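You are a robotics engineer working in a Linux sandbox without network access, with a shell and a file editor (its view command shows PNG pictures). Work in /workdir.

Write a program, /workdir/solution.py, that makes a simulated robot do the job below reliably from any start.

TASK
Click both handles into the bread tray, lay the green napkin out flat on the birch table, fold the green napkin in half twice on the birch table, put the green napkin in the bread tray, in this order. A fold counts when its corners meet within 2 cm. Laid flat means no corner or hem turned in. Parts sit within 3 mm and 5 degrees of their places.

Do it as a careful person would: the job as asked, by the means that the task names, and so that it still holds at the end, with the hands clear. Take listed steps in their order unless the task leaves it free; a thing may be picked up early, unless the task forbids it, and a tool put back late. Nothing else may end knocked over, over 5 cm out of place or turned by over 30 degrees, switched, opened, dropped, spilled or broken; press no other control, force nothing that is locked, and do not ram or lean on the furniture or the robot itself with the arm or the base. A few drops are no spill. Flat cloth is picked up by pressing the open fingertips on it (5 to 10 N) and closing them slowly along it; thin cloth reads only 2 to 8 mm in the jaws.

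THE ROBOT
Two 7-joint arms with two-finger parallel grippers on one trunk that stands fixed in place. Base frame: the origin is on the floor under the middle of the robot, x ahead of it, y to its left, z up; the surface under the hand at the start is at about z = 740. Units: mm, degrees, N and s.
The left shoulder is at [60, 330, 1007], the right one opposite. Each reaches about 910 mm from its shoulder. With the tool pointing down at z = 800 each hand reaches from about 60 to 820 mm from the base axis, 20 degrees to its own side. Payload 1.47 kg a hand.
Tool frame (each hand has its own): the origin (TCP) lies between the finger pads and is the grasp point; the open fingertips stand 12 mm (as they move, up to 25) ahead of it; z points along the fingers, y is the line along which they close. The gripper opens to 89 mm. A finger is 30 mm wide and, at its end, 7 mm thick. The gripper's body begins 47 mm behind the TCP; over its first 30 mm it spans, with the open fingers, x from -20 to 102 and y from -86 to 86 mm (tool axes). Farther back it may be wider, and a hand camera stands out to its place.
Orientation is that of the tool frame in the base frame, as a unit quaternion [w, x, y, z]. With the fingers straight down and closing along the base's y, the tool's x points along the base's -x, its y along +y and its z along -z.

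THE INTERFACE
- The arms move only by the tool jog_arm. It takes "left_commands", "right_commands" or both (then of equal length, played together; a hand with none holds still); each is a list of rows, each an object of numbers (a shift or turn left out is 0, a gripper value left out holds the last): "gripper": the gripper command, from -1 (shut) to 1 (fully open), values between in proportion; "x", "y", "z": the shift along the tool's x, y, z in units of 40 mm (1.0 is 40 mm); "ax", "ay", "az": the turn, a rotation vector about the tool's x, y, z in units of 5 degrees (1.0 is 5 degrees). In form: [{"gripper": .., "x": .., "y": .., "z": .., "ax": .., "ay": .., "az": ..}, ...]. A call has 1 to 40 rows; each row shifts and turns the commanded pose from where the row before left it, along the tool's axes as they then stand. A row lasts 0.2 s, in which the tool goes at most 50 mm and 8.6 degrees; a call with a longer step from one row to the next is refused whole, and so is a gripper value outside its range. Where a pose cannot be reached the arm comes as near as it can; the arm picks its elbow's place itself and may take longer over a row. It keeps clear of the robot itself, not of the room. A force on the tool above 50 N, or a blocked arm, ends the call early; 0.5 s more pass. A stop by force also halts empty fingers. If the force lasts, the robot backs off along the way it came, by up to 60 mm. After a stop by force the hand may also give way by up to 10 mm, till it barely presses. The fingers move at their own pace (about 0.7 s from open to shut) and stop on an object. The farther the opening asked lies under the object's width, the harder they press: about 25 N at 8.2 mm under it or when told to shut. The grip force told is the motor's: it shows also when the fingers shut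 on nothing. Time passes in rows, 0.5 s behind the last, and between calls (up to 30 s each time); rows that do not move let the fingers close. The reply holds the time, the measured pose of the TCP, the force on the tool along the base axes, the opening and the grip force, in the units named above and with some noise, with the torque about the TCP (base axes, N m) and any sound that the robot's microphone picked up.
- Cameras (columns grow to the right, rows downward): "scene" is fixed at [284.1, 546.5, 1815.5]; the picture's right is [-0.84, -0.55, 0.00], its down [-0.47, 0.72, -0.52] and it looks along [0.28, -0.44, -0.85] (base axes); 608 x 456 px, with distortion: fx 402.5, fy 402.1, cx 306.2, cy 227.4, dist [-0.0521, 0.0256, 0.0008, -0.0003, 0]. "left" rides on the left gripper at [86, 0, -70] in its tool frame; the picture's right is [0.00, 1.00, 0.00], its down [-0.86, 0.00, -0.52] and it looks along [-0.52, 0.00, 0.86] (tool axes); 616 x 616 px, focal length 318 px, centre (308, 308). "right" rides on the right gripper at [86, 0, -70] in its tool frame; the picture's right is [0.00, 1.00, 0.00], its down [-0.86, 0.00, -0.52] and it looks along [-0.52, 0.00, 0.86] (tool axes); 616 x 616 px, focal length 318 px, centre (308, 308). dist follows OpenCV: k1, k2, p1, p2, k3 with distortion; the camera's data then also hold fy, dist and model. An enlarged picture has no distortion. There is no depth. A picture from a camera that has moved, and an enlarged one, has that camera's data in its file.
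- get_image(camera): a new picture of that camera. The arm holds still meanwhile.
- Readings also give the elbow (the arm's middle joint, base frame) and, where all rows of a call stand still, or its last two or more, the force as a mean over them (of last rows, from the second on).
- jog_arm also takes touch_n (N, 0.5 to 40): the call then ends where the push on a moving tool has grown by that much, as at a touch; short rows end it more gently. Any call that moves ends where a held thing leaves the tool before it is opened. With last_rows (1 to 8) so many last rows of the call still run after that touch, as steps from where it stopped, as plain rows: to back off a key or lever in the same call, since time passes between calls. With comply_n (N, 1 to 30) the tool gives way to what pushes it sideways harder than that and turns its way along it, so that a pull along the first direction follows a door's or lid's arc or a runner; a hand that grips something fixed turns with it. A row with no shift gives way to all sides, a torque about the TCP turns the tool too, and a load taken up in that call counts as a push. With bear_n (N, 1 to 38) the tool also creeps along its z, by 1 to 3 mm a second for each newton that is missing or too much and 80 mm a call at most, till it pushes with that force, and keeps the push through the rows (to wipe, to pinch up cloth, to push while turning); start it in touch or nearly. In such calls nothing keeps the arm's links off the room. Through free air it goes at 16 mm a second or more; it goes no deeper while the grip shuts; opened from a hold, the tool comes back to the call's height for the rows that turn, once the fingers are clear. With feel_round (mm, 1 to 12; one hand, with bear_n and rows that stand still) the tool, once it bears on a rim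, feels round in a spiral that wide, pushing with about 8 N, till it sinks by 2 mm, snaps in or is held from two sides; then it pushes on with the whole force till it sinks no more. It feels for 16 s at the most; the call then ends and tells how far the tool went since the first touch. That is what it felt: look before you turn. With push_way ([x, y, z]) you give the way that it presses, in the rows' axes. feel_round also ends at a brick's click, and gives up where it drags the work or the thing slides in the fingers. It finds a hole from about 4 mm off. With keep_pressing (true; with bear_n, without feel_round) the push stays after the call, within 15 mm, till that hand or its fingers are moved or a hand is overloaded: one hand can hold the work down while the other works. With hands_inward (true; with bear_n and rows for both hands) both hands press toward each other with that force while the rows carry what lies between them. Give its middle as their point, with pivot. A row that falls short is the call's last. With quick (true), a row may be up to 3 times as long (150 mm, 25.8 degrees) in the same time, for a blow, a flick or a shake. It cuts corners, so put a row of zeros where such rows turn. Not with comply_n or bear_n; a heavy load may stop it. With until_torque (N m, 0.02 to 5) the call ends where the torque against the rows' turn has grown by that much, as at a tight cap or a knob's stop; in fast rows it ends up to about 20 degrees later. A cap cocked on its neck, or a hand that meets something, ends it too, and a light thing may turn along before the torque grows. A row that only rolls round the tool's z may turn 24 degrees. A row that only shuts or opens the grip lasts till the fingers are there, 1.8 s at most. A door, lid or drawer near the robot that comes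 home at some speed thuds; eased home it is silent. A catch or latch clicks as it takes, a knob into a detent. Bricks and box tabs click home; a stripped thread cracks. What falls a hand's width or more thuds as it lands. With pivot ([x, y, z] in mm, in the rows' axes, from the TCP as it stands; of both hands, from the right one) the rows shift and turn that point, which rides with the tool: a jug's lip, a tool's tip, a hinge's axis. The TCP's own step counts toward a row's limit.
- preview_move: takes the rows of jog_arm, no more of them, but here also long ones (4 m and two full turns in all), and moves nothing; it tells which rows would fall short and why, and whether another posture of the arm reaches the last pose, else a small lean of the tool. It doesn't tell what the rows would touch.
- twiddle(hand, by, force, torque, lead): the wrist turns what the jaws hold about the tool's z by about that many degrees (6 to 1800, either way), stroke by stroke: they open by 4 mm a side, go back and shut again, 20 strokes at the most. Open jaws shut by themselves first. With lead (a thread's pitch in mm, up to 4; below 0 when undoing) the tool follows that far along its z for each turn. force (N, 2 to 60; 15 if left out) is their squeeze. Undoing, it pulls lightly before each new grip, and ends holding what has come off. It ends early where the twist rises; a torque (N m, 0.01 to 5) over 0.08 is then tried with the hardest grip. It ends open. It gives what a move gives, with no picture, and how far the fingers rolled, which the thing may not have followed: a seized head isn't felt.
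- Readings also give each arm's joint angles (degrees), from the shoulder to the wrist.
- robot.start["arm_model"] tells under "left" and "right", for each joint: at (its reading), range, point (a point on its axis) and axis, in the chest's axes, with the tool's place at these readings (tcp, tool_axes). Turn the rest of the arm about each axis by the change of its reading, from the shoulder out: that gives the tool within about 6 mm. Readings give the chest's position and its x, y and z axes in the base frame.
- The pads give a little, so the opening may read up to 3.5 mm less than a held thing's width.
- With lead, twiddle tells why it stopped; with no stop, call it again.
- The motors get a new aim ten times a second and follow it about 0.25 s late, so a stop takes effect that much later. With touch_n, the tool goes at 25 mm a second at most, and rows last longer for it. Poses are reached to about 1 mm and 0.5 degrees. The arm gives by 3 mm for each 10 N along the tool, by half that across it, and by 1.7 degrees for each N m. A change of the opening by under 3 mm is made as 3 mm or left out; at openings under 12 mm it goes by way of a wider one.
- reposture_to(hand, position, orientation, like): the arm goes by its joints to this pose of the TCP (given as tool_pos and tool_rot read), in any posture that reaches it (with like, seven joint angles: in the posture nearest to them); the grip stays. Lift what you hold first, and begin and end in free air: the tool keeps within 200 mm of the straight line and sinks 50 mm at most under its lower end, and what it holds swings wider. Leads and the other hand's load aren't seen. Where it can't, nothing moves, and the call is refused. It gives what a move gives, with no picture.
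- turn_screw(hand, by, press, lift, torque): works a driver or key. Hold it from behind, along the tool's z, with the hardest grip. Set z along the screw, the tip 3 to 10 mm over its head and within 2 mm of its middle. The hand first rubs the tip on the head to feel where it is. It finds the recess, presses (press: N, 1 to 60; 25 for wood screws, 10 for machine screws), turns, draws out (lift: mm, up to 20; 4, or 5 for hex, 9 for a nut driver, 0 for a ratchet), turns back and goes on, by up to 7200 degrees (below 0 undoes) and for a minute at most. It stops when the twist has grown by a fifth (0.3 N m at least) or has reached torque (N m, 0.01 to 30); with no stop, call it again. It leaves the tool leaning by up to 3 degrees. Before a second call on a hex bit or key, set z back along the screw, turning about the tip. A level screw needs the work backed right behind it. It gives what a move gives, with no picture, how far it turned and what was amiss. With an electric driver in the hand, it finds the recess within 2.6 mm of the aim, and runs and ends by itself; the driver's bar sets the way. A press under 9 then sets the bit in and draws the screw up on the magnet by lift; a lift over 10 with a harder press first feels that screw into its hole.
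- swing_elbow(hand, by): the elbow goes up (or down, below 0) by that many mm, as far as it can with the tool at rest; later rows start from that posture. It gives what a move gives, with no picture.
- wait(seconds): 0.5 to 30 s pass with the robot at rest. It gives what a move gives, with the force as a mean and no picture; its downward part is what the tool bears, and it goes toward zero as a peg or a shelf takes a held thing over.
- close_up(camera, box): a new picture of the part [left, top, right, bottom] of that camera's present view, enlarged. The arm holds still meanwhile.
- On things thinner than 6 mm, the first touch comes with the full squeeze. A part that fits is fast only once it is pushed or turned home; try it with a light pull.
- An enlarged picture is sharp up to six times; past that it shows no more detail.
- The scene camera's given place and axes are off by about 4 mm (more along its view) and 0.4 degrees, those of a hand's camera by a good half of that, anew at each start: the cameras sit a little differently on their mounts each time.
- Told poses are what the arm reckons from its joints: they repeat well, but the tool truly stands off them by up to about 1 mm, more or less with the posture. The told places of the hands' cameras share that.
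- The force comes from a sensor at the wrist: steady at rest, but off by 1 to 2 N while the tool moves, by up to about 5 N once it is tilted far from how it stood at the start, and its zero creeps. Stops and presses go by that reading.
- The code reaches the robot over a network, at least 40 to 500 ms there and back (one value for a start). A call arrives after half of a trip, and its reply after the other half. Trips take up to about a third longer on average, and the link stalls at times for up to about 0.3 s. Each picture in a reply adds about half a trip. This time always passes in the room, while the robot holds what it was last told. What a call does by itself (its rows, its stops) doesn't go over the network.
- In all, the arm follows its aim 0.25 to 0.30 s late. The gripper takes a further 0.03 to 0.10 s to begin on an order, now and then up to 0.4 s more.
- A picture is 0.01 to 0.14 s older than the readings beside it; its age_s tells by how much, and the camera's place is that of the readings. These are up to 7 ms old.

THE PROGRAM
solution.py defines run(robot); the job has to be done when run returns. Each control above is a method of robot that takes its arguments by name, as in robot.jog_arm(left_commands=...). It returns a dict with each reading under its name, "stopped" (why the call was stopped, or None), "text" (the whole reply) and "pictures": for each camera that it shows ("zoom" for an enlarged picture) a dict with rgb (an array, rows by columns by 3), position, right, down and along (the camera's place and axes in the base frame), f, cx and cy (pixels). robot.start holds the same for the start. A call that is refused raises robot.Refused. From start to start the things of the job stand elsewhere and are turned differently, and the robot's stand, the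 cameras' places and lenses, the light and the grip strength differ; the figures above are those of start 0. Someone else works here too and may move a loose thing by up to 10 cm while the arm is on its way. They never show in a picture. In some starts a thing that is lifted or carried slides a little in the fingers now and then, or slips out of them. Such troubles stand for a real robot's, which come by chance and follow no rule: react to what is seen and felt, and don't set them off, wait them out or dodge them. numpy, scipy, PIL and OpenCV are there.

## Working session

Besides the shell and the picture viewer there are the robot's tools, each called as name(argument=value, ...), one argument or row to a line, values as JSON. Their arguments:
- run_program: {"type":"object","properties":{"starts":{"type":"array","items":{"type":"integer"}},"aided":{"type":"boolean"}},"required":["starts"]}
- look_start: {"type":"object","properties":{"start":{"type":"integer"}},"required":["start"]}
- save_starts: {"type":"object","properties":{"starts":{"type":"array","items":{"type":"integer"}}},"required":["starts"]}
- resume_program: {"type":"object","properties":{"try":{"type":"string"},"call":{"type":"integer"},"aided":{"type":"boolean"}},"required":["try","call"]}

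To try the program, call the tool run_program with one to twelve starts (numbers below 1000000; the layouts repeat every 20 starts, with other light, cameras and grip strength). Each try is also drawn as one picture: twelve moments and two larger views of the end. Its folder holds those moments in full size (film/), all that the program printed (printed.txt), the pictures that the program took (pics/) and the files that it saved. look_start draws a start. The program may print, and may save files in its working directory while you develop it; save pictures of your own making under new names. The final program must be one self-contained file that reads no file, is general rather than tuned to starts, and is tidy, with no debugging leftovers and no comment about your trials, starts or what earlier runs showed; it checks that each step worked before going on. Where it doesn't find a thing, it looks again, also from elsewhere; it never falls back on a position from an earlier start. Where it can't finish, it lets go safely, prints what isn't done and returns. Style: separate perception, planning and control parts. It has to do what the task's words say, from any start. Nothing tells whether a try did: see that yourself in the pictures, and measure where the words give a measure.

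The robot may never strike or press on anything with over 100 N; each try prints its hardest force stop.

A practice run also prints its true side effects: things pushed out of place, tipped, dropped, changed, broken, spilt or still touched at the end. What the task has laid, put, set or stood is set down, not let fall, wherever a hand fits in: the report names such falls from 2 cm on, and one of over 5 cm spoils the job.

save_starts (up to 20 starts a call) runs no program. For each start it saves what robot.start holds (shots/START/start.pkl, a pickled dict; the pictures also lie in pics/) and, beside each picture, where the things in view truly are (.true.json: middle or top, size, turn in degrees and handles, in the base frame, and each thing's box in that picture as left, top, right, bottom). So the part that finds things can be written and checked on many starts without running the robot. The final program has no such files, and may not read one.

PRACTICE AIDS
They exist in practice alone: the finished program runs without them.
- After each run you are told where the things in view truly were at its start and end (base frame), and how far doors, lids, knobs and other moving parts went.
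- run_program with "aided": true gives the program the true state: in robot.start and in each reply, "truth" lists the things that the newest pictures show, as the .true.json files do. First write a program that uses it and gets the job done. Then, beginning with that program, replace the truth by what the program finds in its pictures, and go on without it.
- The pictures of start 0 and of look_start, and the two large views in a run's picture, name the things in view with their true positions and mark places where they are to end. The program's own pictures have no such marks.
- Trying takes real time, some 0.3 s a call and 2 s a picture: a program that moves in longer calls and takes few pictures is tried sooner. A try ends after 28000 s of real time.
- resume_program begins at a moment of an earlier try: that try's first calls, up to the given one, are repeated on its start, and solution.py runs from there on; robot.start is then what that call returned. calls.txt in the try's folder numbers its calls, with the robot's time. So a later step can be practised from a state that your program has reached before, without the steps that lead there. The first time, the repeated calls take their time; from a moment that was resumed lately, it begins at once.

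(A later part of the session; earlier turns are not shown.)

```bash
cd /workdir && cat parts/50_napkin.py parts/39_job.py
```

```text
MEETING = 20.           # how near the corners of a fold have to lie
LAST_BEGINNING = 1150.  # seconds after which the napkin is not spread out anew
TIME_LIMIT = 1900.
NAPKIN_VIEWS = [(520., 270.), (460., 60.), (650., 380.), (380., 400.), (680., 60.), (480., -150.), (450., -400.)]


class NapkinJob:
    """Spreads the napkin out, folds it and lays it in the tray."""

    def __init__(self, arms, tray):
        self.arms, self.tray = arms, tray
        self.hands = ClothHands(arms)
        self.last_seen = np.array(NAPKIN_VIEWS[0])

    def view(self, hand, xy, away, others=None, level=TABLE):
        """The cloth as one hand's camera sees it from over a place, or None."""
        self.arms.move({hand: viewing_pose(hand, xy, away), **(others or {})}, opening={hand: FULL_OPENING})
        mask = cloth_mask(self.arms.picture(hand))
        if mask is None:
            return None
        picture = self.arms.close_up(hand, np.argwhere(mask)[:, ::-1])
        mask = cloth_mask(picture)
        return None if mask is None else Cloth(picture, mask, level + 1)

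    def survey(self, away=540.):
        """The whole napkin, wherever it lies."""
        for xy in [self.last_seen, *NAPKIN_VIEWS]:
            for _ in range(3):
                hand, other = HANDS if xy[1] > -170 else HANDS[::-1]
                cloth = self.view(hand, xy, away, {other: PARK[other]})
                if cloth is None or cloth.area < 4000:
                    break
                if distance(cloth.middle, xy) < 60:
                    self.last_seen = cloth.middle
                    return cloth
                xy = cloth.middle
        raise Trouble("the napkin is nowhere to be seen")

    def flatten(self):
        """Work the napkin till it lies flat and square in its place; gives its outline."""
        ironed, area, idle = False, 0., 0
        for count in itertools.takewhile(lambda _: self.arms.time < TIME_LIMIT, range(40)):
            cloth = self.survey()
            quad = Quad(cloth)
            slack = min(8. + count / 3, 11.)
            flawed = quad.flawed_corners(slack)
            if is_spread(quad, slack + 1) and not flawed:
                return quad
            if is_spread(quad, 22.) and flawed and not ironed:
                self.iron_corners(quad, flawed)
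                ironed = True
                continue
            idle = 0 if cloth.area > area + .02 * NAPKIN ** 2 else idle + 1
            pair = is_spread(quad, 22.) and flipping_pair(quad, self.tray, idle % 3 == 2)
            if not pair and cloth.area > .55 * NAPKIN ** 2:
                pair = best_pair(cloth, self.tray, idle % 3 == 2)
            if pair:
                self.relay(pair)
            else:
                self.shake_out(cloth, count == 0)
            ironed, area = False, max(area, cloth.area) if pair else 0.
        raise Trouble("the napkin does not come to lie flat")

    def iron_corners(self, quad, corners):
        for row in ({"right": 0, "left": 3}, {"right": 1, "left": 2}):
            strokes = {hand: corner_stroke(hand, quad, k) for hand, k in row.items() if k in corners}
            if strokes:
                self.hands.iron(strokes)

    def relay(self, pair):
        """Lift the napkin by two neighbouring corners and lay it down anew."""
        if not self.hands.pinch(pair.pinches):
            self.hands.let_go()
            return
        self.hang(pair.turn, NAPKIN - 2 * INSET)
        self.lay(stops_outward(NAPKIN - FLAP))
        self.hands.lay_flaps(direction(0))

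    def spacing(self):
        return distance(self.arms.place("left")[:2], self.arms.place("right")[:2])

    def hang(self, turn, widest):
        """Hold the napkin up between the hands, and pull it taut."""
        arms = self.arms
        yaws = {hand: nearest_turn(90, np.clip(arms.pose(hand)[3] + turn, 1, 359), 180) for hand in HANDS}
        clear = {hand: leaned_to_reach(hand, arms.shifted(hand, z=70)) for hand in HANDS}
        spacing = np.clip(self.spacing() - 6, NEAREST, widest - 6)
        arms.move(by_hand([clear, abreast(WORK, 1145, spacing, yaws)]), step=40, rest=1)
        if arms.move(abreast(WORK, 1145, widest, yaws), step=5, touch_n=2.):
            arms.move(abreast(WORK, 1145, max(self.spacing() - 6, NEAREST), yaws))

    def lay(self, stops):
        """Lay the hanging napkin down, once it has stopped swinging at the first stop."""
        arms, spacing = self.arms, max(self.spacing(), NEAREST)
        yaws = {hand: nearest_turn(90, arms.pose(hand)[3], 180) for hand in HANDS}
        legs = [abreast((x, y), z, spacing, yaws, lean) for x, y, z, lean in stops]
        arms.move(legs[0], step=30, rest=3)
        arms.move(by_hand(legs[1:]), step=30)
        self.last_seen = WORK

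    def shake_out(self, cloth, maybe_folded):
        """Get two neighbouring corners of the crumpled napkin into the hands, and spread it by them."""
        hands = self.hands
        pinch = reachable_pinch("left", outer_corners(cloth, maybe_folded), self.tray)
        if pinch is None or self.tray.depth(cloth.middle) > -40:
            self.fetch_back(cloth)
        elif not hands.pinch({"left": pinch}):
            hands.let_go(["left"])
        elif not self.trail() or not self.take_corner("right", trailing_corners, [430, 110], 480):
            self.set_down("left")
        else:
            self.hang(0., 480.)
            self.lay(stops_inward(min(NAPKIN, NAPKIN ** 2 / (self.spacing() + 40)) - 10))
            hands.let_go(["left"])
            if self.take_corner("left", neighbouring_corners, WORK + [20, 40], 520):
                self.hang(0., NAPKIN)
                self.lay(stops_outward(NAPKIN - FLAP))
            hands.let_go()

    def fetch_back(self, cloth):
        """Bring the napkin to the middle of the work place, from the tray or from afar."""
        hand, pinch = middle_pinch(cloth, self.tray)
        if not self.hands.pinch({hand: pinch}):
            self.hands.let_go([hand])
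            return
        self.hands.rise([hand], 420)
        self.arms.move({hand: leaned_to_reach(hand, pose(WORK, 1180, pinch.yaw))}, step=36)
        self.set_down(hand)

    def set_down(self, hand):
        xy, yaw = WORK + [0, 60], self.arms.pose(hand)[3]
        self.arms.move({hand: [leaned_to_reach(hand, pose(xy, z, yaw)) for z in (920, 780)]})
        self.hands.let_go([hand])
        self.last_seen = xy

    def trail(self):
        """Let the napkin hang from the left hand, and draw its lowest corner out along the table."""
        arms = self.arms
        yaw = np.clip(arms.pose("left")[3], 90, 270)
        stops = ((60, 1250), (-125, 1250), (270, 1020), (370, 900), (400, 880))
        legs = [arms.shifted("left", z=80), *(pose([430, y], z, yaw) for y, z in stops)]
        legs = [leaned_to_reach("left", p) for p in legs]
        arms.move({"left": legs[:3]}, rest=3)
        arms.move({"left": legs[3:]}, step=30)
        return self.hands.holds(["left"])

    def take_corner(self, hand, choose, xy, away):
        """Look at the napkin that the other hand holds, and pinch a chosen corner; tells whether it got one."""
        other = HANDS[hand == "left"]
        held = self.arms.place(other)[:2]
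        for _ in range(3):
            cloth = self.hands.holds([other]) and self.view(hand, xy, away)
            pinch = cloth and reachable_pinch(hand, choose(cloth, held), self.tray, held)
            if not pinch:
                break
            if self.hands.pinch({hand: pinch}):
                return True
            self.hands.let_go([hand])
        self.arms.move({hand: PARK[hand]})
        return False

    def fold(self, quad, fold):
        """Make a fold; gives the new outline, or None if the napkin has to be spread out anew."""
        if not self.insist(self.carry_edge, quad, fold):
            return None
        quad = Quad(self.survey(200. + .8 * max(fold.size)))
        return quad if is_well_folded(quad, fold.size) else None

    def insist(self, step, quad, *arguments):
        """Try a step till it works, for as long as the napkin keeps its shape; gives its result, or None."""
        size, middle = quad.sides[:2], quad.middle
        for _ in range(4):
            result = step(quad, *arguments)
            if result:
                return result
            quad = Quad(self.survey())
            if not quad.is_rectangle(size, 12.) or quad.bulge > BULGE or distance(quad.middle, middle) > 60:
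                break
        return None

    def take_edge(self, quad, fold):
        """Pinch up one edge of the flat or folded napkin at its two corners; gives the pinches, or None."""
        hands, hems = self.hands, fold.hems(quad)
        tips = {hand: quad.corners[fold.starts[hand]] for hand in HANDS}
        pinches, free = {}, HANDS
        for _ in range(3):
            hands.hover({hand: fold.pinch(quad, hand, tips[hand], 10.) for hand in free}, 45)
            tips.update({hand: corner_near(self.arms.picture(hand), tips[hand], *hems[hand]) for hand in free})
            if any(tip is None for tip in tips.values()):
                hands.rise(free)
                break
            pinches.update({hand: fold.pinch(quad, hand, tips[hand], 7.) for hand in free})
            hands.pinch({hand: pinches[hand] for hand in free}, fold.layered)
            free = [hand for hand in free if not hands.holds([hand], hand in fold.layered)]
            if not free:
                return pinches
            hands.lay_flaps(-hems["left"][1], free)
        if len(free) == 1:
            hands.lay_flaps(-hems["left"][1], [hand for hand in HANDS if hand not in free])
        return None

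    def carry_edge(self, quad, fold):
        """Carry one edge over to the opposite one; tells whether it got there."""
        arms = self.arms
        pinches = self.take_edge(quad, fold)
        if pinches is None:
            return False
        starts = {hand: arms.pose(hand) for hand in HANDS}
        targets = {hand: quad.corners[fold.ends[hand]] for hand in HANDS}
        goals, hem, way = fold.goals(pinches, targets)

        def carry_to(*shares, step=28):
            arms.move({hand: [fold_pose(starts[hand], goals[hand], share) for share in shares] for hand in HANDS},
                      step=step, rest=1)

        carry_to(.1, .2)
        if not self.hands.holds() or any(cloth_left(arms.picture(hand), pinch.anchor, pinch.out, direction(pinch.yaw))
                                         for hand, pinch in pinches.items()):
            carry_to(.1, 0.)
            self.hands.lay_flaps(-way)
            return False
        carry_to(.47, .53, .86)
        for hand, side in zip(HANDS, (1, -1)):
            seen = corner_near(arms.picture(hand), targets[hand], side * hem, -way)
            targets[hand] = targets[hand] if seen is None else seen
        goals, hem, way = fold.goals(pinches, targets)
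        carry_to(.955, step=12)
        self.hands.lay_flaps(way, raised=14.)
        self.last_seen = (quad.middle + (targets["left"] + targets["right"]) / 2) / 2
        return True

    def spread(self, quad, level):
        """How far apart the four corners of the folded napkin lie."""
        view, points = open_corner_view(quad, level)
        self.arms.move({"right": view, "left": PARK["left"]}, opening=FULL_OPENING)
        picture = self.arms.close_up("right", self.arms.picture("right").pixels(points), 0)
        return corner_spread(picture, quad.corners[0], quad.hems(0), level)

    def fold_twice(self, quad):
        """Gives the outline of the folded napkin and the spread of its corners, or None and infinity."""
        for fold in FOLDS:
            quad = self.fold(quad, fold)
            if quad is None:
                return None, math.inf
        return quad, self.spread(quad, TABLE + 2)

    def take_end(self, hand, quad):
        """Pinch up all four layers at one end of the last fold; gives the place, or None."""
        pinch, k = spine_pinch(hand, quad), {"right": 1, "left": 2}[hand]
        self.hands.hover({hand: pinch}, 50)
        still_there = corner_near(self.arms.picture(hand), quad.corners[k], *quad.hems(k)) is not None
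        if still_there and self.hands.pinch({hand: pinch}, [hand]):
            return pinch.anchor
        self.hands.let_go([hand])
        return None

    def lift(self, quad):
        """Hang the folded napkin up taut by both ends of its last fold; gives the hands' spacing, or None."""
        arms, along = self.arms, unit(quad.corners[2] - quad.corners[1])
        left = self.take_end("left", quad)
        if left is None:
            return None
        arms.move({"left": leaning_apart("left", left, TABLE + 16, arms.pose("left")[3], along)}, step=15, turn=6)
        right = self.take_end("right", quad)
        if right is None:
            self.hands.withdraw(["left"])
            return None
        middle, spacing = (left + right) / 2, distance(left, right) - 4
        arms.move(curtain(middle, along, spacing, LIFTING), step=20, turn=6, rest=2)
        arms.move(curtain(middle, along, spacing + 26, LIFTING[-1:]), step=1.2, touch_n=2.5)
        if self.hands.holds():
            return distance(arms.fingertips("left"), arms.fingertips("right")) - 3
        self.set_back(middle, along, spacing)
        return None

    def set_back(self, middle, along, spacing):
        self.arms.move(curtain(middle, along, spacing, SETTING_BACK), step=20)
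        self.hands.withdraw()

    def put_away(self, quad):
        """Carry the folded napkin into the tray; gives the spread of its corners, if it lies well there."""
        arms, tray = self.arms, self.tray
        spacing = self.insist(self.lift, quad)
        if not spacing:
            return math.inf
        line = tray.middle, tray_line(tray), spacing
        if not any(arms.reaches(curtain(*line, over_tray(before)), step=30, rest=3)
                   and arms.reaches(curtain(*line, into_tray(before)), step=16, touch_n=12) for before in (205, 150)):
            arms.move(curtain(*line, over_tray(100)[:1]), step=30)
            self.set_back(WORK, direction(90), spacing)
            return math.inf
        self.hands.withdraw()
        self.last_seen = tray.middle
        cloth = self.view("right", tray.middle, 380., {"left": PARK["left"]}, TRAY_FLOOR + 2)
        quad = cloth and Quad(cloth)
        return self.spread(quad, TRAY_FLOOR + 2) if quad and lies_in_tray(quad, tray) else math.inf


def do_job(arms, open_steps):
    """Work through the steps, striking each off the list while it holds.

    A napkin whose corners do not meet is spread out anew, for as long as there is time."""
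    handles = HandleJob(arms)
    handles.run()
    napkin, napkin_steps = NapkinJob(arms, handles.tray), open_steps[1:]
    while True:
        open_steps[:] = napkin_steps
        quad = napkin.flatten()
        open_steps.pop(0)
        quad, spread = napkin.fold_twice(quad)
        if quad and (spread <= MEETING or arms.time > LAST_BEGINNING):
            napkin.tray = handles.tray_now()
            spread_in_tray = napkin.put_away(quad)
            spread = max(spread, spread_in_tray)
            if spread_in_tray < math.inf:
                open_steps.pop()
        if spread <= MEETING:
            return
        if arms.time > LAST_BEGINNING and spread < math.inf:
            raise Trouble(f"the napkin's corners lie about {spread:.0f} mm apart")


def stand_clear(arms):
    """Set down whatever is still held, and take the hands away."""
    holding = [hand for hand in HANDS if .8 < arms.gap(hand) < 14]
    if holding:
        arms.move({hand: pose(arms.pose(hand), TABLE + 32, arms.pose(hand)[3]) for hand in holding}, step=5, touch_n=3)
        arms.grip(holding, [30])
    arms.move({hand: [pose(arms.pose(hand), max(arms.pose(hand)[2], 900), arms.pose(hand)[3], arms.pose(hand)[4:]),
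                      PARK[hand]] for hand in HANDS})


def run(robot):
    arms = Arms(robot)
    open_steps = ["click both handles into the tray", "lay the napkin out flat", "fold the napkin in half twice",
                  "put the napkin in the tray"]
    try:
        do_job(arms, open_steps)
    except (Trouble, robot.Refused) as trouble:
        print(f"Not done: {', '.join(open_steps)} ({trouble}).")
    stand_clear(arms)
# ----------------------------------------------------------------- the job

PARK = {"right": pose([380, -330], 1020, 190), "left": pose([380, 380], 1020, 170)}
```

```bash
cd /workdir && cat parts/21_plan_cloth.py parts/31_ctl_cloth.py
```

```text
WORK = np.array([460., 110.])   # where the middle of the flat napkin belongs
FLAP = 30.                      # how much of an edge is gathered between the pads
LAYER = .78                     # thickness of the cloth under a fingertip
FINGER = 7.                     # thickness of a fingertip
INSET = 13.                     # from a side hem to the middle of the fingers
ROLL = 34.                      # how far the hands lean apart to carry the folded napkin
NEAREST = 228.                  # the least spacing of upright hands whose cameras may face each other
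BULGE = .045                    # the strongest crease within a napkin that lies flat


def finger_reach(opening):
    """How far the fingertips stand ahead of the TCP."""
    return float(np.interp(opening, [5, 20, 40, 60, 75, 89], [24.1, 24.7, 23.6, 20.6, 16.6, 11.8]))


@dataclass
class Pinch:
    """One fingertip stays on the cloth at the anchor while the other slides up to it."""
    anchor: np.ndarray
    out: np.ndarray         # from the anchor toward the sliding finger
    width: float
    near_yaw: float
    step: float = 0.        # how much lower the sliding fingertip stands, beside a stack of layers
    level: float = TABLE

    @property
    def yaw(self):
        return nearest_turn(heading(self.out) + 90, self.near_yaw, 180)

    def pose(self, opening, height=2.):
        tilt = math.degrees(self.step / (max(opening, 8.) + FINGER))
        p = pose(self.anchor, self.level + height, self.yaw, -tilt * self.out)
        axes = tool_axes(p)
        p[:3] += axes[:, 1] * np.sign(axes[:2, 1] @ self.out) * opening / 2 - axes[:, 2] * finger_reach(opening)
        return p

    def sliding_share(self, force, moment):
        """The part of a press that the sliding fingertip bears, from the load on the tool (N, N mm)."""
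        moment = moment - np.cross([0., 0., -finger_reach(self.width)], force)
        return .5 + left_of(moment) @ self.out / max(force[2], 4.) / (self.width + FINGER)

    def suits(self, hand, tray):
        """Whether the hand gets there, clear of the trunk and of the tray."""
        p = self.pose(self.width)
        return (wrist_distance(hand, p) < REACH + 14 and abs(p[3] - easy_yaw(hand, p)) < 160 and p[0] > 215
                and tray.local(p)[0] > TRAY_SIZE[0] / 2 + 55)


def edge_pinch(tip, hem, side, near_yaw, layers=1, margin=10., inset=INSET):
    """Turns up the cloth's edge beside a corner, from which a hem and a side lead away."""
    inward = left_of(hem) * np.sign(left_of(hem) @ side)
    return Pinch(tip + inset * hem + FLAP * inward, -inward, FLAP + margin, near_yaw, layers * LAYER)


def tip_pinch(tip, inward, near_yaw, layers=1):
    """Gathers a corner along a line that leads inward from it."""
    return Pinch(tip + 36 * inward, -inward, 44., near_yaw, layers * LAYER)


def middle_pinch(cloth, tray):
    """A hand, and its pinch amid the cloth, as far from the tray's walls as can be."""
    places = (cloth.outline[::8, None] + np.linspace(.1, 1, 10)[:, None] * (cloth.middle - cloth.outline[::8, None]))
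    place = max(places.reshape(-1, 2), key=lambda xy: min(abs(tray.depth(xy)), 90) + min(cloth.depth(xy), 30) * 2)
    hand = "left" if place[1] > 0 else "right"
    level = TRAY_FLOOR if tray.depth(place) > 0 else TABLE
    return hand, Pinch(place - 28 * direction(0), direction(0), 56., 180., 0., level)


def flap_stroke(foot, way, yaw, raised):
    """Irons a flap flat, from behind the place where it was let go this much over the table."""
    return Pinch(foot - (38 - raised) * way, way, 70. + .7 * raised, yaw, -2.)


def corner_stroke(hand, quad, k):
    """Irons a corner outward, from behind whatever lies turned over on it."""
    inward = unit(sum(quad.hems(k)))
    depth = max(55., 2 * quad.gaps[k] + 30)
    return Pinch(quad.corners[k] + depth * inward, -inward, min(85., depth + 3), easy_yaw(hand, quad.corners[k]))


def abreast(middle, z, spacing, yaws, lean=0.):
    """Poses of both hands side by side, leaning forward as given and as their reach asks."""
    return {hand: leaned_to_reach(hand, pose((middle[0], middle[1] + side * spacing / 2), z, yaws[hand], (lean, 0.)))
            for hand, side in zip(HANDS, (1, -1))}


def hanging_level(drop):
    return TABLE + FINGERTIP + drop


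def stops_inward(drop):
    """The hands' stops (x, y, z, lean) that lay a cloth of this length down beyond them."""
    x, y, top = *WORK, hanging_level(drop) + 24
    return [(x + 230, y, top, 0), (x + 195, y, top - 45, 0), (x - 75, y, 800, 0), (x - 145, y, 771, 0)]


def stops_outward(drop):
    """The stops that lay it down before the hands, once the table's near edge has combed out its lower hem."""
    level, (x, y) = hanging_level(drop) - 55, WORK + [NAPKIN / 2 - FLAP, 0]
    return [(178, y, level + 80, -20), (178, y, level, -20), (300, y, level, -7), (370, y, level, 0),
            (x - 50, y, 800, 0), (x, y, 771, 0)]


def by_hand(legs):
    return {hand: [leg[hand] for leg in legs] for hand in HANDS}


@dataclass
class Pair:
    """Two corners at the ends of one hem, one for each hand."""
    pinches: dict
    turn: float             # brings the hem abreast of the robot
    flips: bool             # whether the napkin is turned over when it is laid down again

    def suits(self, tray):
        return all(pinch.suits(hand, tray) for hand, pinch in self.pinches.items())


def pair_on(first, second):
    """The pair on the hem that runs anticlockwise between two corners (tip, next hem, last hem)."""
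    along = second[0] - first[0]
    flips = along @ direction(65) < 0
    ends = [first, (second[0], second[2], second[1])]
    turn = nearest_turn(90 - heading(-along if flips else along), 0)
    pinches = {}
    for hand, yaw, (tip, hem, side) in zip(HANDS, (90 - turn, 270 - turn), ends if flips else ends[::-1]):
        if abs(yaw - easy_yaw(hand, tip)) > 152:
            yaw = nearest_turn(yaw, easy_yaw(hand, tip), 180)
        pinches[hand] = edge_pinch(tip, hem, side, yaw)
    return Pair(pinches, turn, flips)


def best_pair(cloth, tray, sideways):
    """The neighbouring corners that look most like bare ones (on request only those of a side hem), or None."""
    best, best_score = None, -np.inf
    for first, second in itertools.permutations(cloth.corners, 2):
        along, run = second.tip - first.tip, (second.index - first.index) % len(cloth.outline)
        if not (250 < np.linalg.norm(along) < NAPKIN + 15 and run < NAPKIN + 35
                and max(angle_between(first.ahead, along), angle_between(second.back, -along)) < 35):
            continue
        pair = pair_on(*[(corner.tip, corner.ahead, corner.back) for corner in (first, second)])
        bare = min(first.clean, second.clean) + .3 * max(first.clean, second.clean)
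        short = np.clip(NAPKIN - 4 - np.linalg.norm(along), 0, 30)
        score = bare - short / 45 - abs(pair.turn) / 900 + .4 * pair.flips
        if score > best_score and pair.suits(tray) and (abs(pair.turn) > 45 or not sideways):
            best, best_score = pair, score
    return best


def flipping_pair(quad, tray, sideways):
    """The pair on the near or the left hem of the spread napkin, or None."""
    pair = pair_on(*[(quad.corners[k], *quad.hems(k)) for k in ((2, 3) if sideways else (3, 0))])
    return pair if pair.suits(tray) else None


def outer_corners(cloth, maybe_folded):
    """The corners of a heap, the barest and farthest out first; of a folded napkin, the open one first."""
    quad = Quad(cloth)
    if maybe_folded and max(quad.waves) < 9:
        return sorted(cloth.corners, key=lambda corner: distance(corner.tip, quad.corners[0]))
    return sorted(cloth.corners, key=lambda corner: -corner.clean - distance(corner.tip, cloth.middle) / 500)


def trailing_corners(cloth, held):
    """The corners that trail to the right of the place where the cloth is held, the farthest first."""
    corners = [corner for corner in cloth.corners if corner.tip[1] < held[1] - 160]
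    return sorted(corners, key=lambda corner: -corner.clean - distance(corner.tip, held) / 60)


def neighbouring_corners(cloth, held):
    """The corners that may be one hem away from the place where the cloth is held."""
    corners = [corner for corner in cloth.corners if 240 < distance(corner.tip, held) < NAPKIN + 10]
    return sorted(corners, key=lambda corner: -corner.clean - corner.tip[0] / 150)


def corner_pinch(hand, corner, toward=None):
    """A pinch along the hem that leads toward a place, else along the straighter one."""
    hems = [(corner.ahead, corner.back), (corner.back, corner.ahead)]
    if toward is None and corner.run_back > corner.run_ahead:
        hems.reverse()
    if toward is not None and (corner.back - corner.ahead) @ (toward - corner.tip) > 0:
        hems.reverse()
    if corner.clean < .2:
        return tip_pinch(corner.tip, corner.inward, easy_yaw(hand, corner.tip))
    return edge_pinch(corner.tip, *hems[0], easy_yaw(hand, corner.tip))


def reachable_pinch(hand, corners, tray, toward=None):
    """A pinch at the first of these corners that the hand gets to, or None."""
    pinches = (corner_pinch(hand, corner, toward) for corner in corners)
    return next((pinch for pinch in pinches if pinch.suits(hand, tray)), None)


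@dataclass
class Fold:
    """How a fold is made; each dict holds a value for either hand."""
    starts: dict            # the corner that the hand takes
    ends: dict              # the corner on which it lays it
    insets: dict            # from the side hem to the middle of the fingers
    landings: dict          # how far beyond the fingers' goal the carried edge comes to lie
    lead: str               # the hand whose corner has to fit if the two hems differ in length
    overlap: float          # how far to its side that corner is laid beyond the lower one
    layers: int
    layered: tuple          # the hand whose corner consists of loose layers
    size: tuple             # depth and width of the result

    def hems(self, quad):
        """For each hand, the directions from its corner to the other hand's and to its goal."""
        return {hand: tuple(unit(quad.corners[k] - quad.corners[self.starts[hand]])
                            for k in (self.starts[other], self.ends[hand])) for hand, other in (HANDS, HANDS[::-1])}

    def pinch(self, quad, hand, tip, margin):
        hem, side = self.hems(quad)[hand]
        yaw = nearest_turn(heading(hem), easy_yaw(hand, tip))
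        return edge_pinch(tip, hem, side, yaw, self.layers, margin, self.insets[hand])

    def goals(self, pinches, targets):
        """The hands' poses that bring the carried edge onto the one between the targets, with its hem and way."""
        hem = unit(targets["right"] - targets["left"])
        way = -left_of(hem) * np.sign(left_of(hem) @ pinches["left"].out)
        spacing = distance(pinches["left"].anchor, pinches["right"].anchor) - 1
        inward = hem if self.lead == "left" else -hem
        first = targets[self.lead] + (self.insets[self.lead] - self.overlap) * inward
        return {hand: pose(first + (hand != self.lead) * spacing * inward - self.landings[hand] * way,
                           TABLE + FINGERTIP + 7, nearest_turn(heading(hem), pinches[hand].yaw, 180))
                for hand in HANDS}, hem, way


def each(left, right):
    return {"left": left, "right": right}


QUARTER = (NAPKIN / 2 + 2, NAPKIN / 2 + 2)
FOLDS = [Fold(each(2, 3), each(1, 0), each(13., 13.), each(24., 29.5), "left", 1., 1, (), (NAPKIN + 2, QUARTER[1])),
         Fold(each(2, 1), each(3, 0), each(9., 20.), each(33., 33.5), "right", 0., 2, ("right",), QUARTER)]


def fold_pose(start, end, share):
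    """The hand's pose at a share of its way over a fold: up at 45 degrees, and down again."""
    rise = min(share, 1 - share) * distance(start[:2], end[:2]) + 8 * math.sin(math.pi * share)
    between = start + share * (end - start)
    return pose(between, end[2] + rise, between[3])


def open_corner_view(quad, level):
    """The right hand's pose for a look at the layers' edges, and the points that the look takes in."""
    tip, (a, b) = quad.corners[0], quad.hems(0)
    points = [[*(tip + u * a + v * b), level] for u in (-15, 64) for v in (-15, 64)]
    return pose(tip + 18 * (a + b), level + 92, 180 + heading(a + b)), points


def spine_pinch(hand, quad):
    """Gathers one end of the last fold, slanted so that the napkin hangs flat once the hands lean apart."""
    k = {"right": 1, "left": 2}[hand]
    spine, side = quad.hems(k) if hand == "right" else quad.hems(k)[::-1]
    inward = np.c_[side, spine] @ direction(ROLL)
    return tip_pinch(quad.corners[k], unit(inward), 180., 4)


def leaning_apart(hand, xy, z, yaw, along, back=0.):
    """The pose with its fingertips at a place and tilted back, its wrist away from the other hand on this line."""
    lean = (-ROLL if hand == "left" else ROLL) * along + back * left_of(along)
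    return backed_off(leaned_to_reach(hand, pose(xy, z, yaw, lean), FINGERTIP), FINGERTIP)


def curtain(middle, along, spacing, stops):
    """Both hands' poses with the folded napkin between them, at stops (beyond the middle, z, tilt back)."""
    return {hand: [leaning_apart(hand, middle + side * spacing / 2 * along - beyond * left_of(along), z,
                                 nearest_turn(heading(along), yaw, 180), along, back) for beyond, z, back in stops]
            for hand, side, yaw in zip(HANDS, (1, -1), (90, 270))}


LIFTING = [(-5, 790, 0), (-40, 860, 0), (-60, 985, 0)]
SETTING_BACK = [(-150, 985, 0), (-150, 890, 0), (0, 766, 0)]


def over_tray(before):
    """The stops that bring the hanging napkin this far before the tray's middle."""
    return [(-100, 985, 20), (-before, 985, 20), (-before, 915, 20)]


def into_tray(before):
    """The stops that draw it in low over the near rim, which wipes the slack out of its layers."""
    return [(-before, 890, 20), (-135, 815, 8), (-100, 799, 0), (0, 784, 0), (76, 776, 0)]


def tray_line(tray):
    """The line of the hands over the tray: along it, unless that would bring the left arm behind the right one."""
    return direction(min(heading(tray.along), 84.))


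def is_spread(quad, slack):
    """Whether the whole napkin lies open where both hands can work on it."""
    skew = nearest_turn(heading(quad.corners[1] - quad.corners[0]), 0)
    return quad.is_rectangle((NAPKIN + 2, NAPKIN + 2), slack) and abs(skew) < 9 and distance(quad.middle, WORK + 5) < 34


def is_well_folded(quad, size):
    return quad.is_rectangle(size, 12.) and quad.gaps.max() < 16 and quad.bulge < BULGE


def lies_in_tray(quad, tray):
    return quad.is_rectangle(QUARTER, 18.) and quad.bulge < 1.5 * BULGE and tray.depth(quad.corners).min() > -5


PRESS = 11.             # N on the fingertips in a pinch
ARM_LAG = 2             # rows by which the arm follows its orders later than the fingers do
JAMMED = 4.8            # a wider gap than this means that a bit of cloth stands crosswise


class ClothHands:
    """Pinches cloth up from a surface and lets it go again."""

    def __init__(self, arms):
        self.arms = arms

    def holds(self, hands=HANDS, tightly=False):
        """Whether the hands have cloth; only jaws that are tightly shut are sure to hold every layer of it."""
        return all(.8 < self.arms.gap(hand) < (JAMMED if tightly else 14) for hand in hands)

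    def hover(self, pinches, height):
        routes = {}
        for hand, pinch in pinches.items():
            goal = pinch.pose(pinch.width, height)
            over = pose(goal, max(goal[2], min(self.arms.pose(hand)[2], 900)), goal[3], goal[4:])
            routes[hand] = [leaned_to_reach(hand, over), leaned_to_reach(hand, goal)]
        self.arms.move(routes, opening={hand: pinch.width for hand, pinch in pinches.items()}, rest=1)

    def _slide(self, pinches, openings, **options):
        """Work the jaws through these openings while the anchored fingertips stay in place."""
        rows = {}
        for hand, pinch in pinches.items():
            path = [pinch.pose(opening) for opening in openings[hand]]
            rows[hand] = rows_along(path + path[-1:] * ARM_LAG, [None] * ARM_LAG + list(openings[hand][1:]))
        self.arms.jog({hand: [{}] * (6 if options else 0) + r for hand, r in rows.items()}, **options)

    def _level(self, pinches):
        """Press down on stacks of layers, and tilt each hand till both its fingertips bear."""
        arms = self.arms
        unloaded = {hand: arms.load(hand) for hand in pinches}
        arms.jog({hand: [{}] * 8 for hand in pinches}, bear_n=PRESS)
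        for _ in range(3):
            lacks = {hand: .45 - pinch.sliding_share(*arms.load(hand) - unloaded[hand]) for hand, pinch in pinches.items()}
            if max(map(abs, lacks.values())) < .22:
                break
            rows = {}
            for hand, pinch in pinches.items():
                before = pinch.pose(pinch.width)
                pinch.step += 2.2 * np.clip(lacks[hand], -.5, .5)
                rows[hand] = rows_along([before] + [pinch.pose(pinch.width)] * 5)
            arms.jog(rows, bear_n=PRESS)

    def pinch(self, pinches, layered=()):
        """Press the open fingertips down and close them; tells whether each hand has cloth.

        A hand that has to hold loose layers shuts anew above any bit of cloth that has jammed crosswise."""
        arms = self.arms
        goals = {hand: pinch.pose(pinch.width, 5) for hand, pinch in pinches.items()}
        if any(distance(arms.place(hand), p[:3]) > 90 for hand, p in goals.items()):
            self.hover(pinches, 50)
        arms.move({hand: [p + [0, 0, 20, 0, 0, 0], p] for hand, p in goals.items()}, step=16, rest=2)
        if any(distance(arms.place(hand)[:2], p[:2]) > 6 for hand, p in goals.items()):
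            return False
        if all(pinch.step > LAYER for pinch in pinches.values()):
            self._level(pinches)
        self._slide(pinches, {hand: np.linspace(pinch.width, 9, 7) for hand, pinch in pinches.items()}, bear_n=PRESS)
        arms.move({hand: arms.shifted(hand, z=.27 * arms.force(hand)[2]) for hand in pinches}, rest=2)
        arms.grip(pinches, [0])
        self._shut_anew([hand for hand in pinches if hand in layered and arms.gap(hand) > JAMMED], 7.)
        for _ in range(2):
            self._shut_anew([hand for hand in pinches if arms.squeeze(hand) < 15], 0.)
        return self.holds(pinches) and self.holds([hand for hand in pinches if hand in layered], tightly=True)

    def _shut_anew(self, hands, higher):
        if hands:
            self.arms.jog({hand: [{"gripper": grip_value(self.arms.gap(hand) + 5)}, {"z": -higher / 40}, {},
                                  {"gripper": -1.}] for hand in hands})

    def let_go(self, hands=HANDS, opening=36):
        self.arms.grip(hands, [opening / 3, opening])
        self.rise(hands)

    def withdraw(self, hands=HANDS):
        """Open the leaning hands and draw them back along their fingers."""
        arms = self.arms
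        arms.grip(hands, [10, 26])
        arms.move({hand: [backed_off(arms.pose(hand), 40), backed_off(arms.pose(hand), 60) + [0, 0, 120, 0, 0, 0]]
                   for hand in hands}, step=25)

    def rise(self, hands=HANDS, by=90):
        self.arms.move({hand: leaned_to_reach(hand, self.arms.shifted(hand, z=by)) for hand in hands})

    def iron(self, strokes):
        """Press the shut fingertips down, and slide one of them outward."""
        arms = self.arms
        if any(distance(arms.place(hand), stroke.pose(3)[:3]) > 130 for hand, stroke in strokes.items()):
            self.hover(strokes, 60)
        arms.move({hand: [stroke.pose(3, height) for height in (40, 24, 7)] for hand, stroke in strokes.items()},
                  step=14, opening=3)
        arms.jog({hand: [{}] * 7 for hand in strokes}, bear_n=5)
        self._slide(strokes, dict.fromkeys(strokes, [3., 9.]))
        self._slide(strokes, {hand: np.linspace(9, stroke.width, 10) for hand, stroke in strokes.items()}, bear_n=6)
        self.rise(strokes)

    def lay_flaps(self, way, hands=HANDS, raised=0.):
        """Let go of upright flaps, tip them over if they are raised, and stroke them flat in this direction."""
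        arms = self.arms
        feet = {hand: Pinch(arms.place(hand)[:2], way, 32. + raised, arms.pose(hand)[3]) for hand in hands}
        self._slide(feet, {hand: np.linspace(3, foot.width, 4) for hand, foot in feet.items()})
        arms.move({hand: [arms.shifted(hand, *raised * way), arms.shifted(hand, *raised * way, 36 - raised / 2)]
                   for hand in hands}, step=20)
        self.iron({hand: flap_stroke(foot.anchor, way, foot.yaw, raised) for hand, foot in feet.items()})
```

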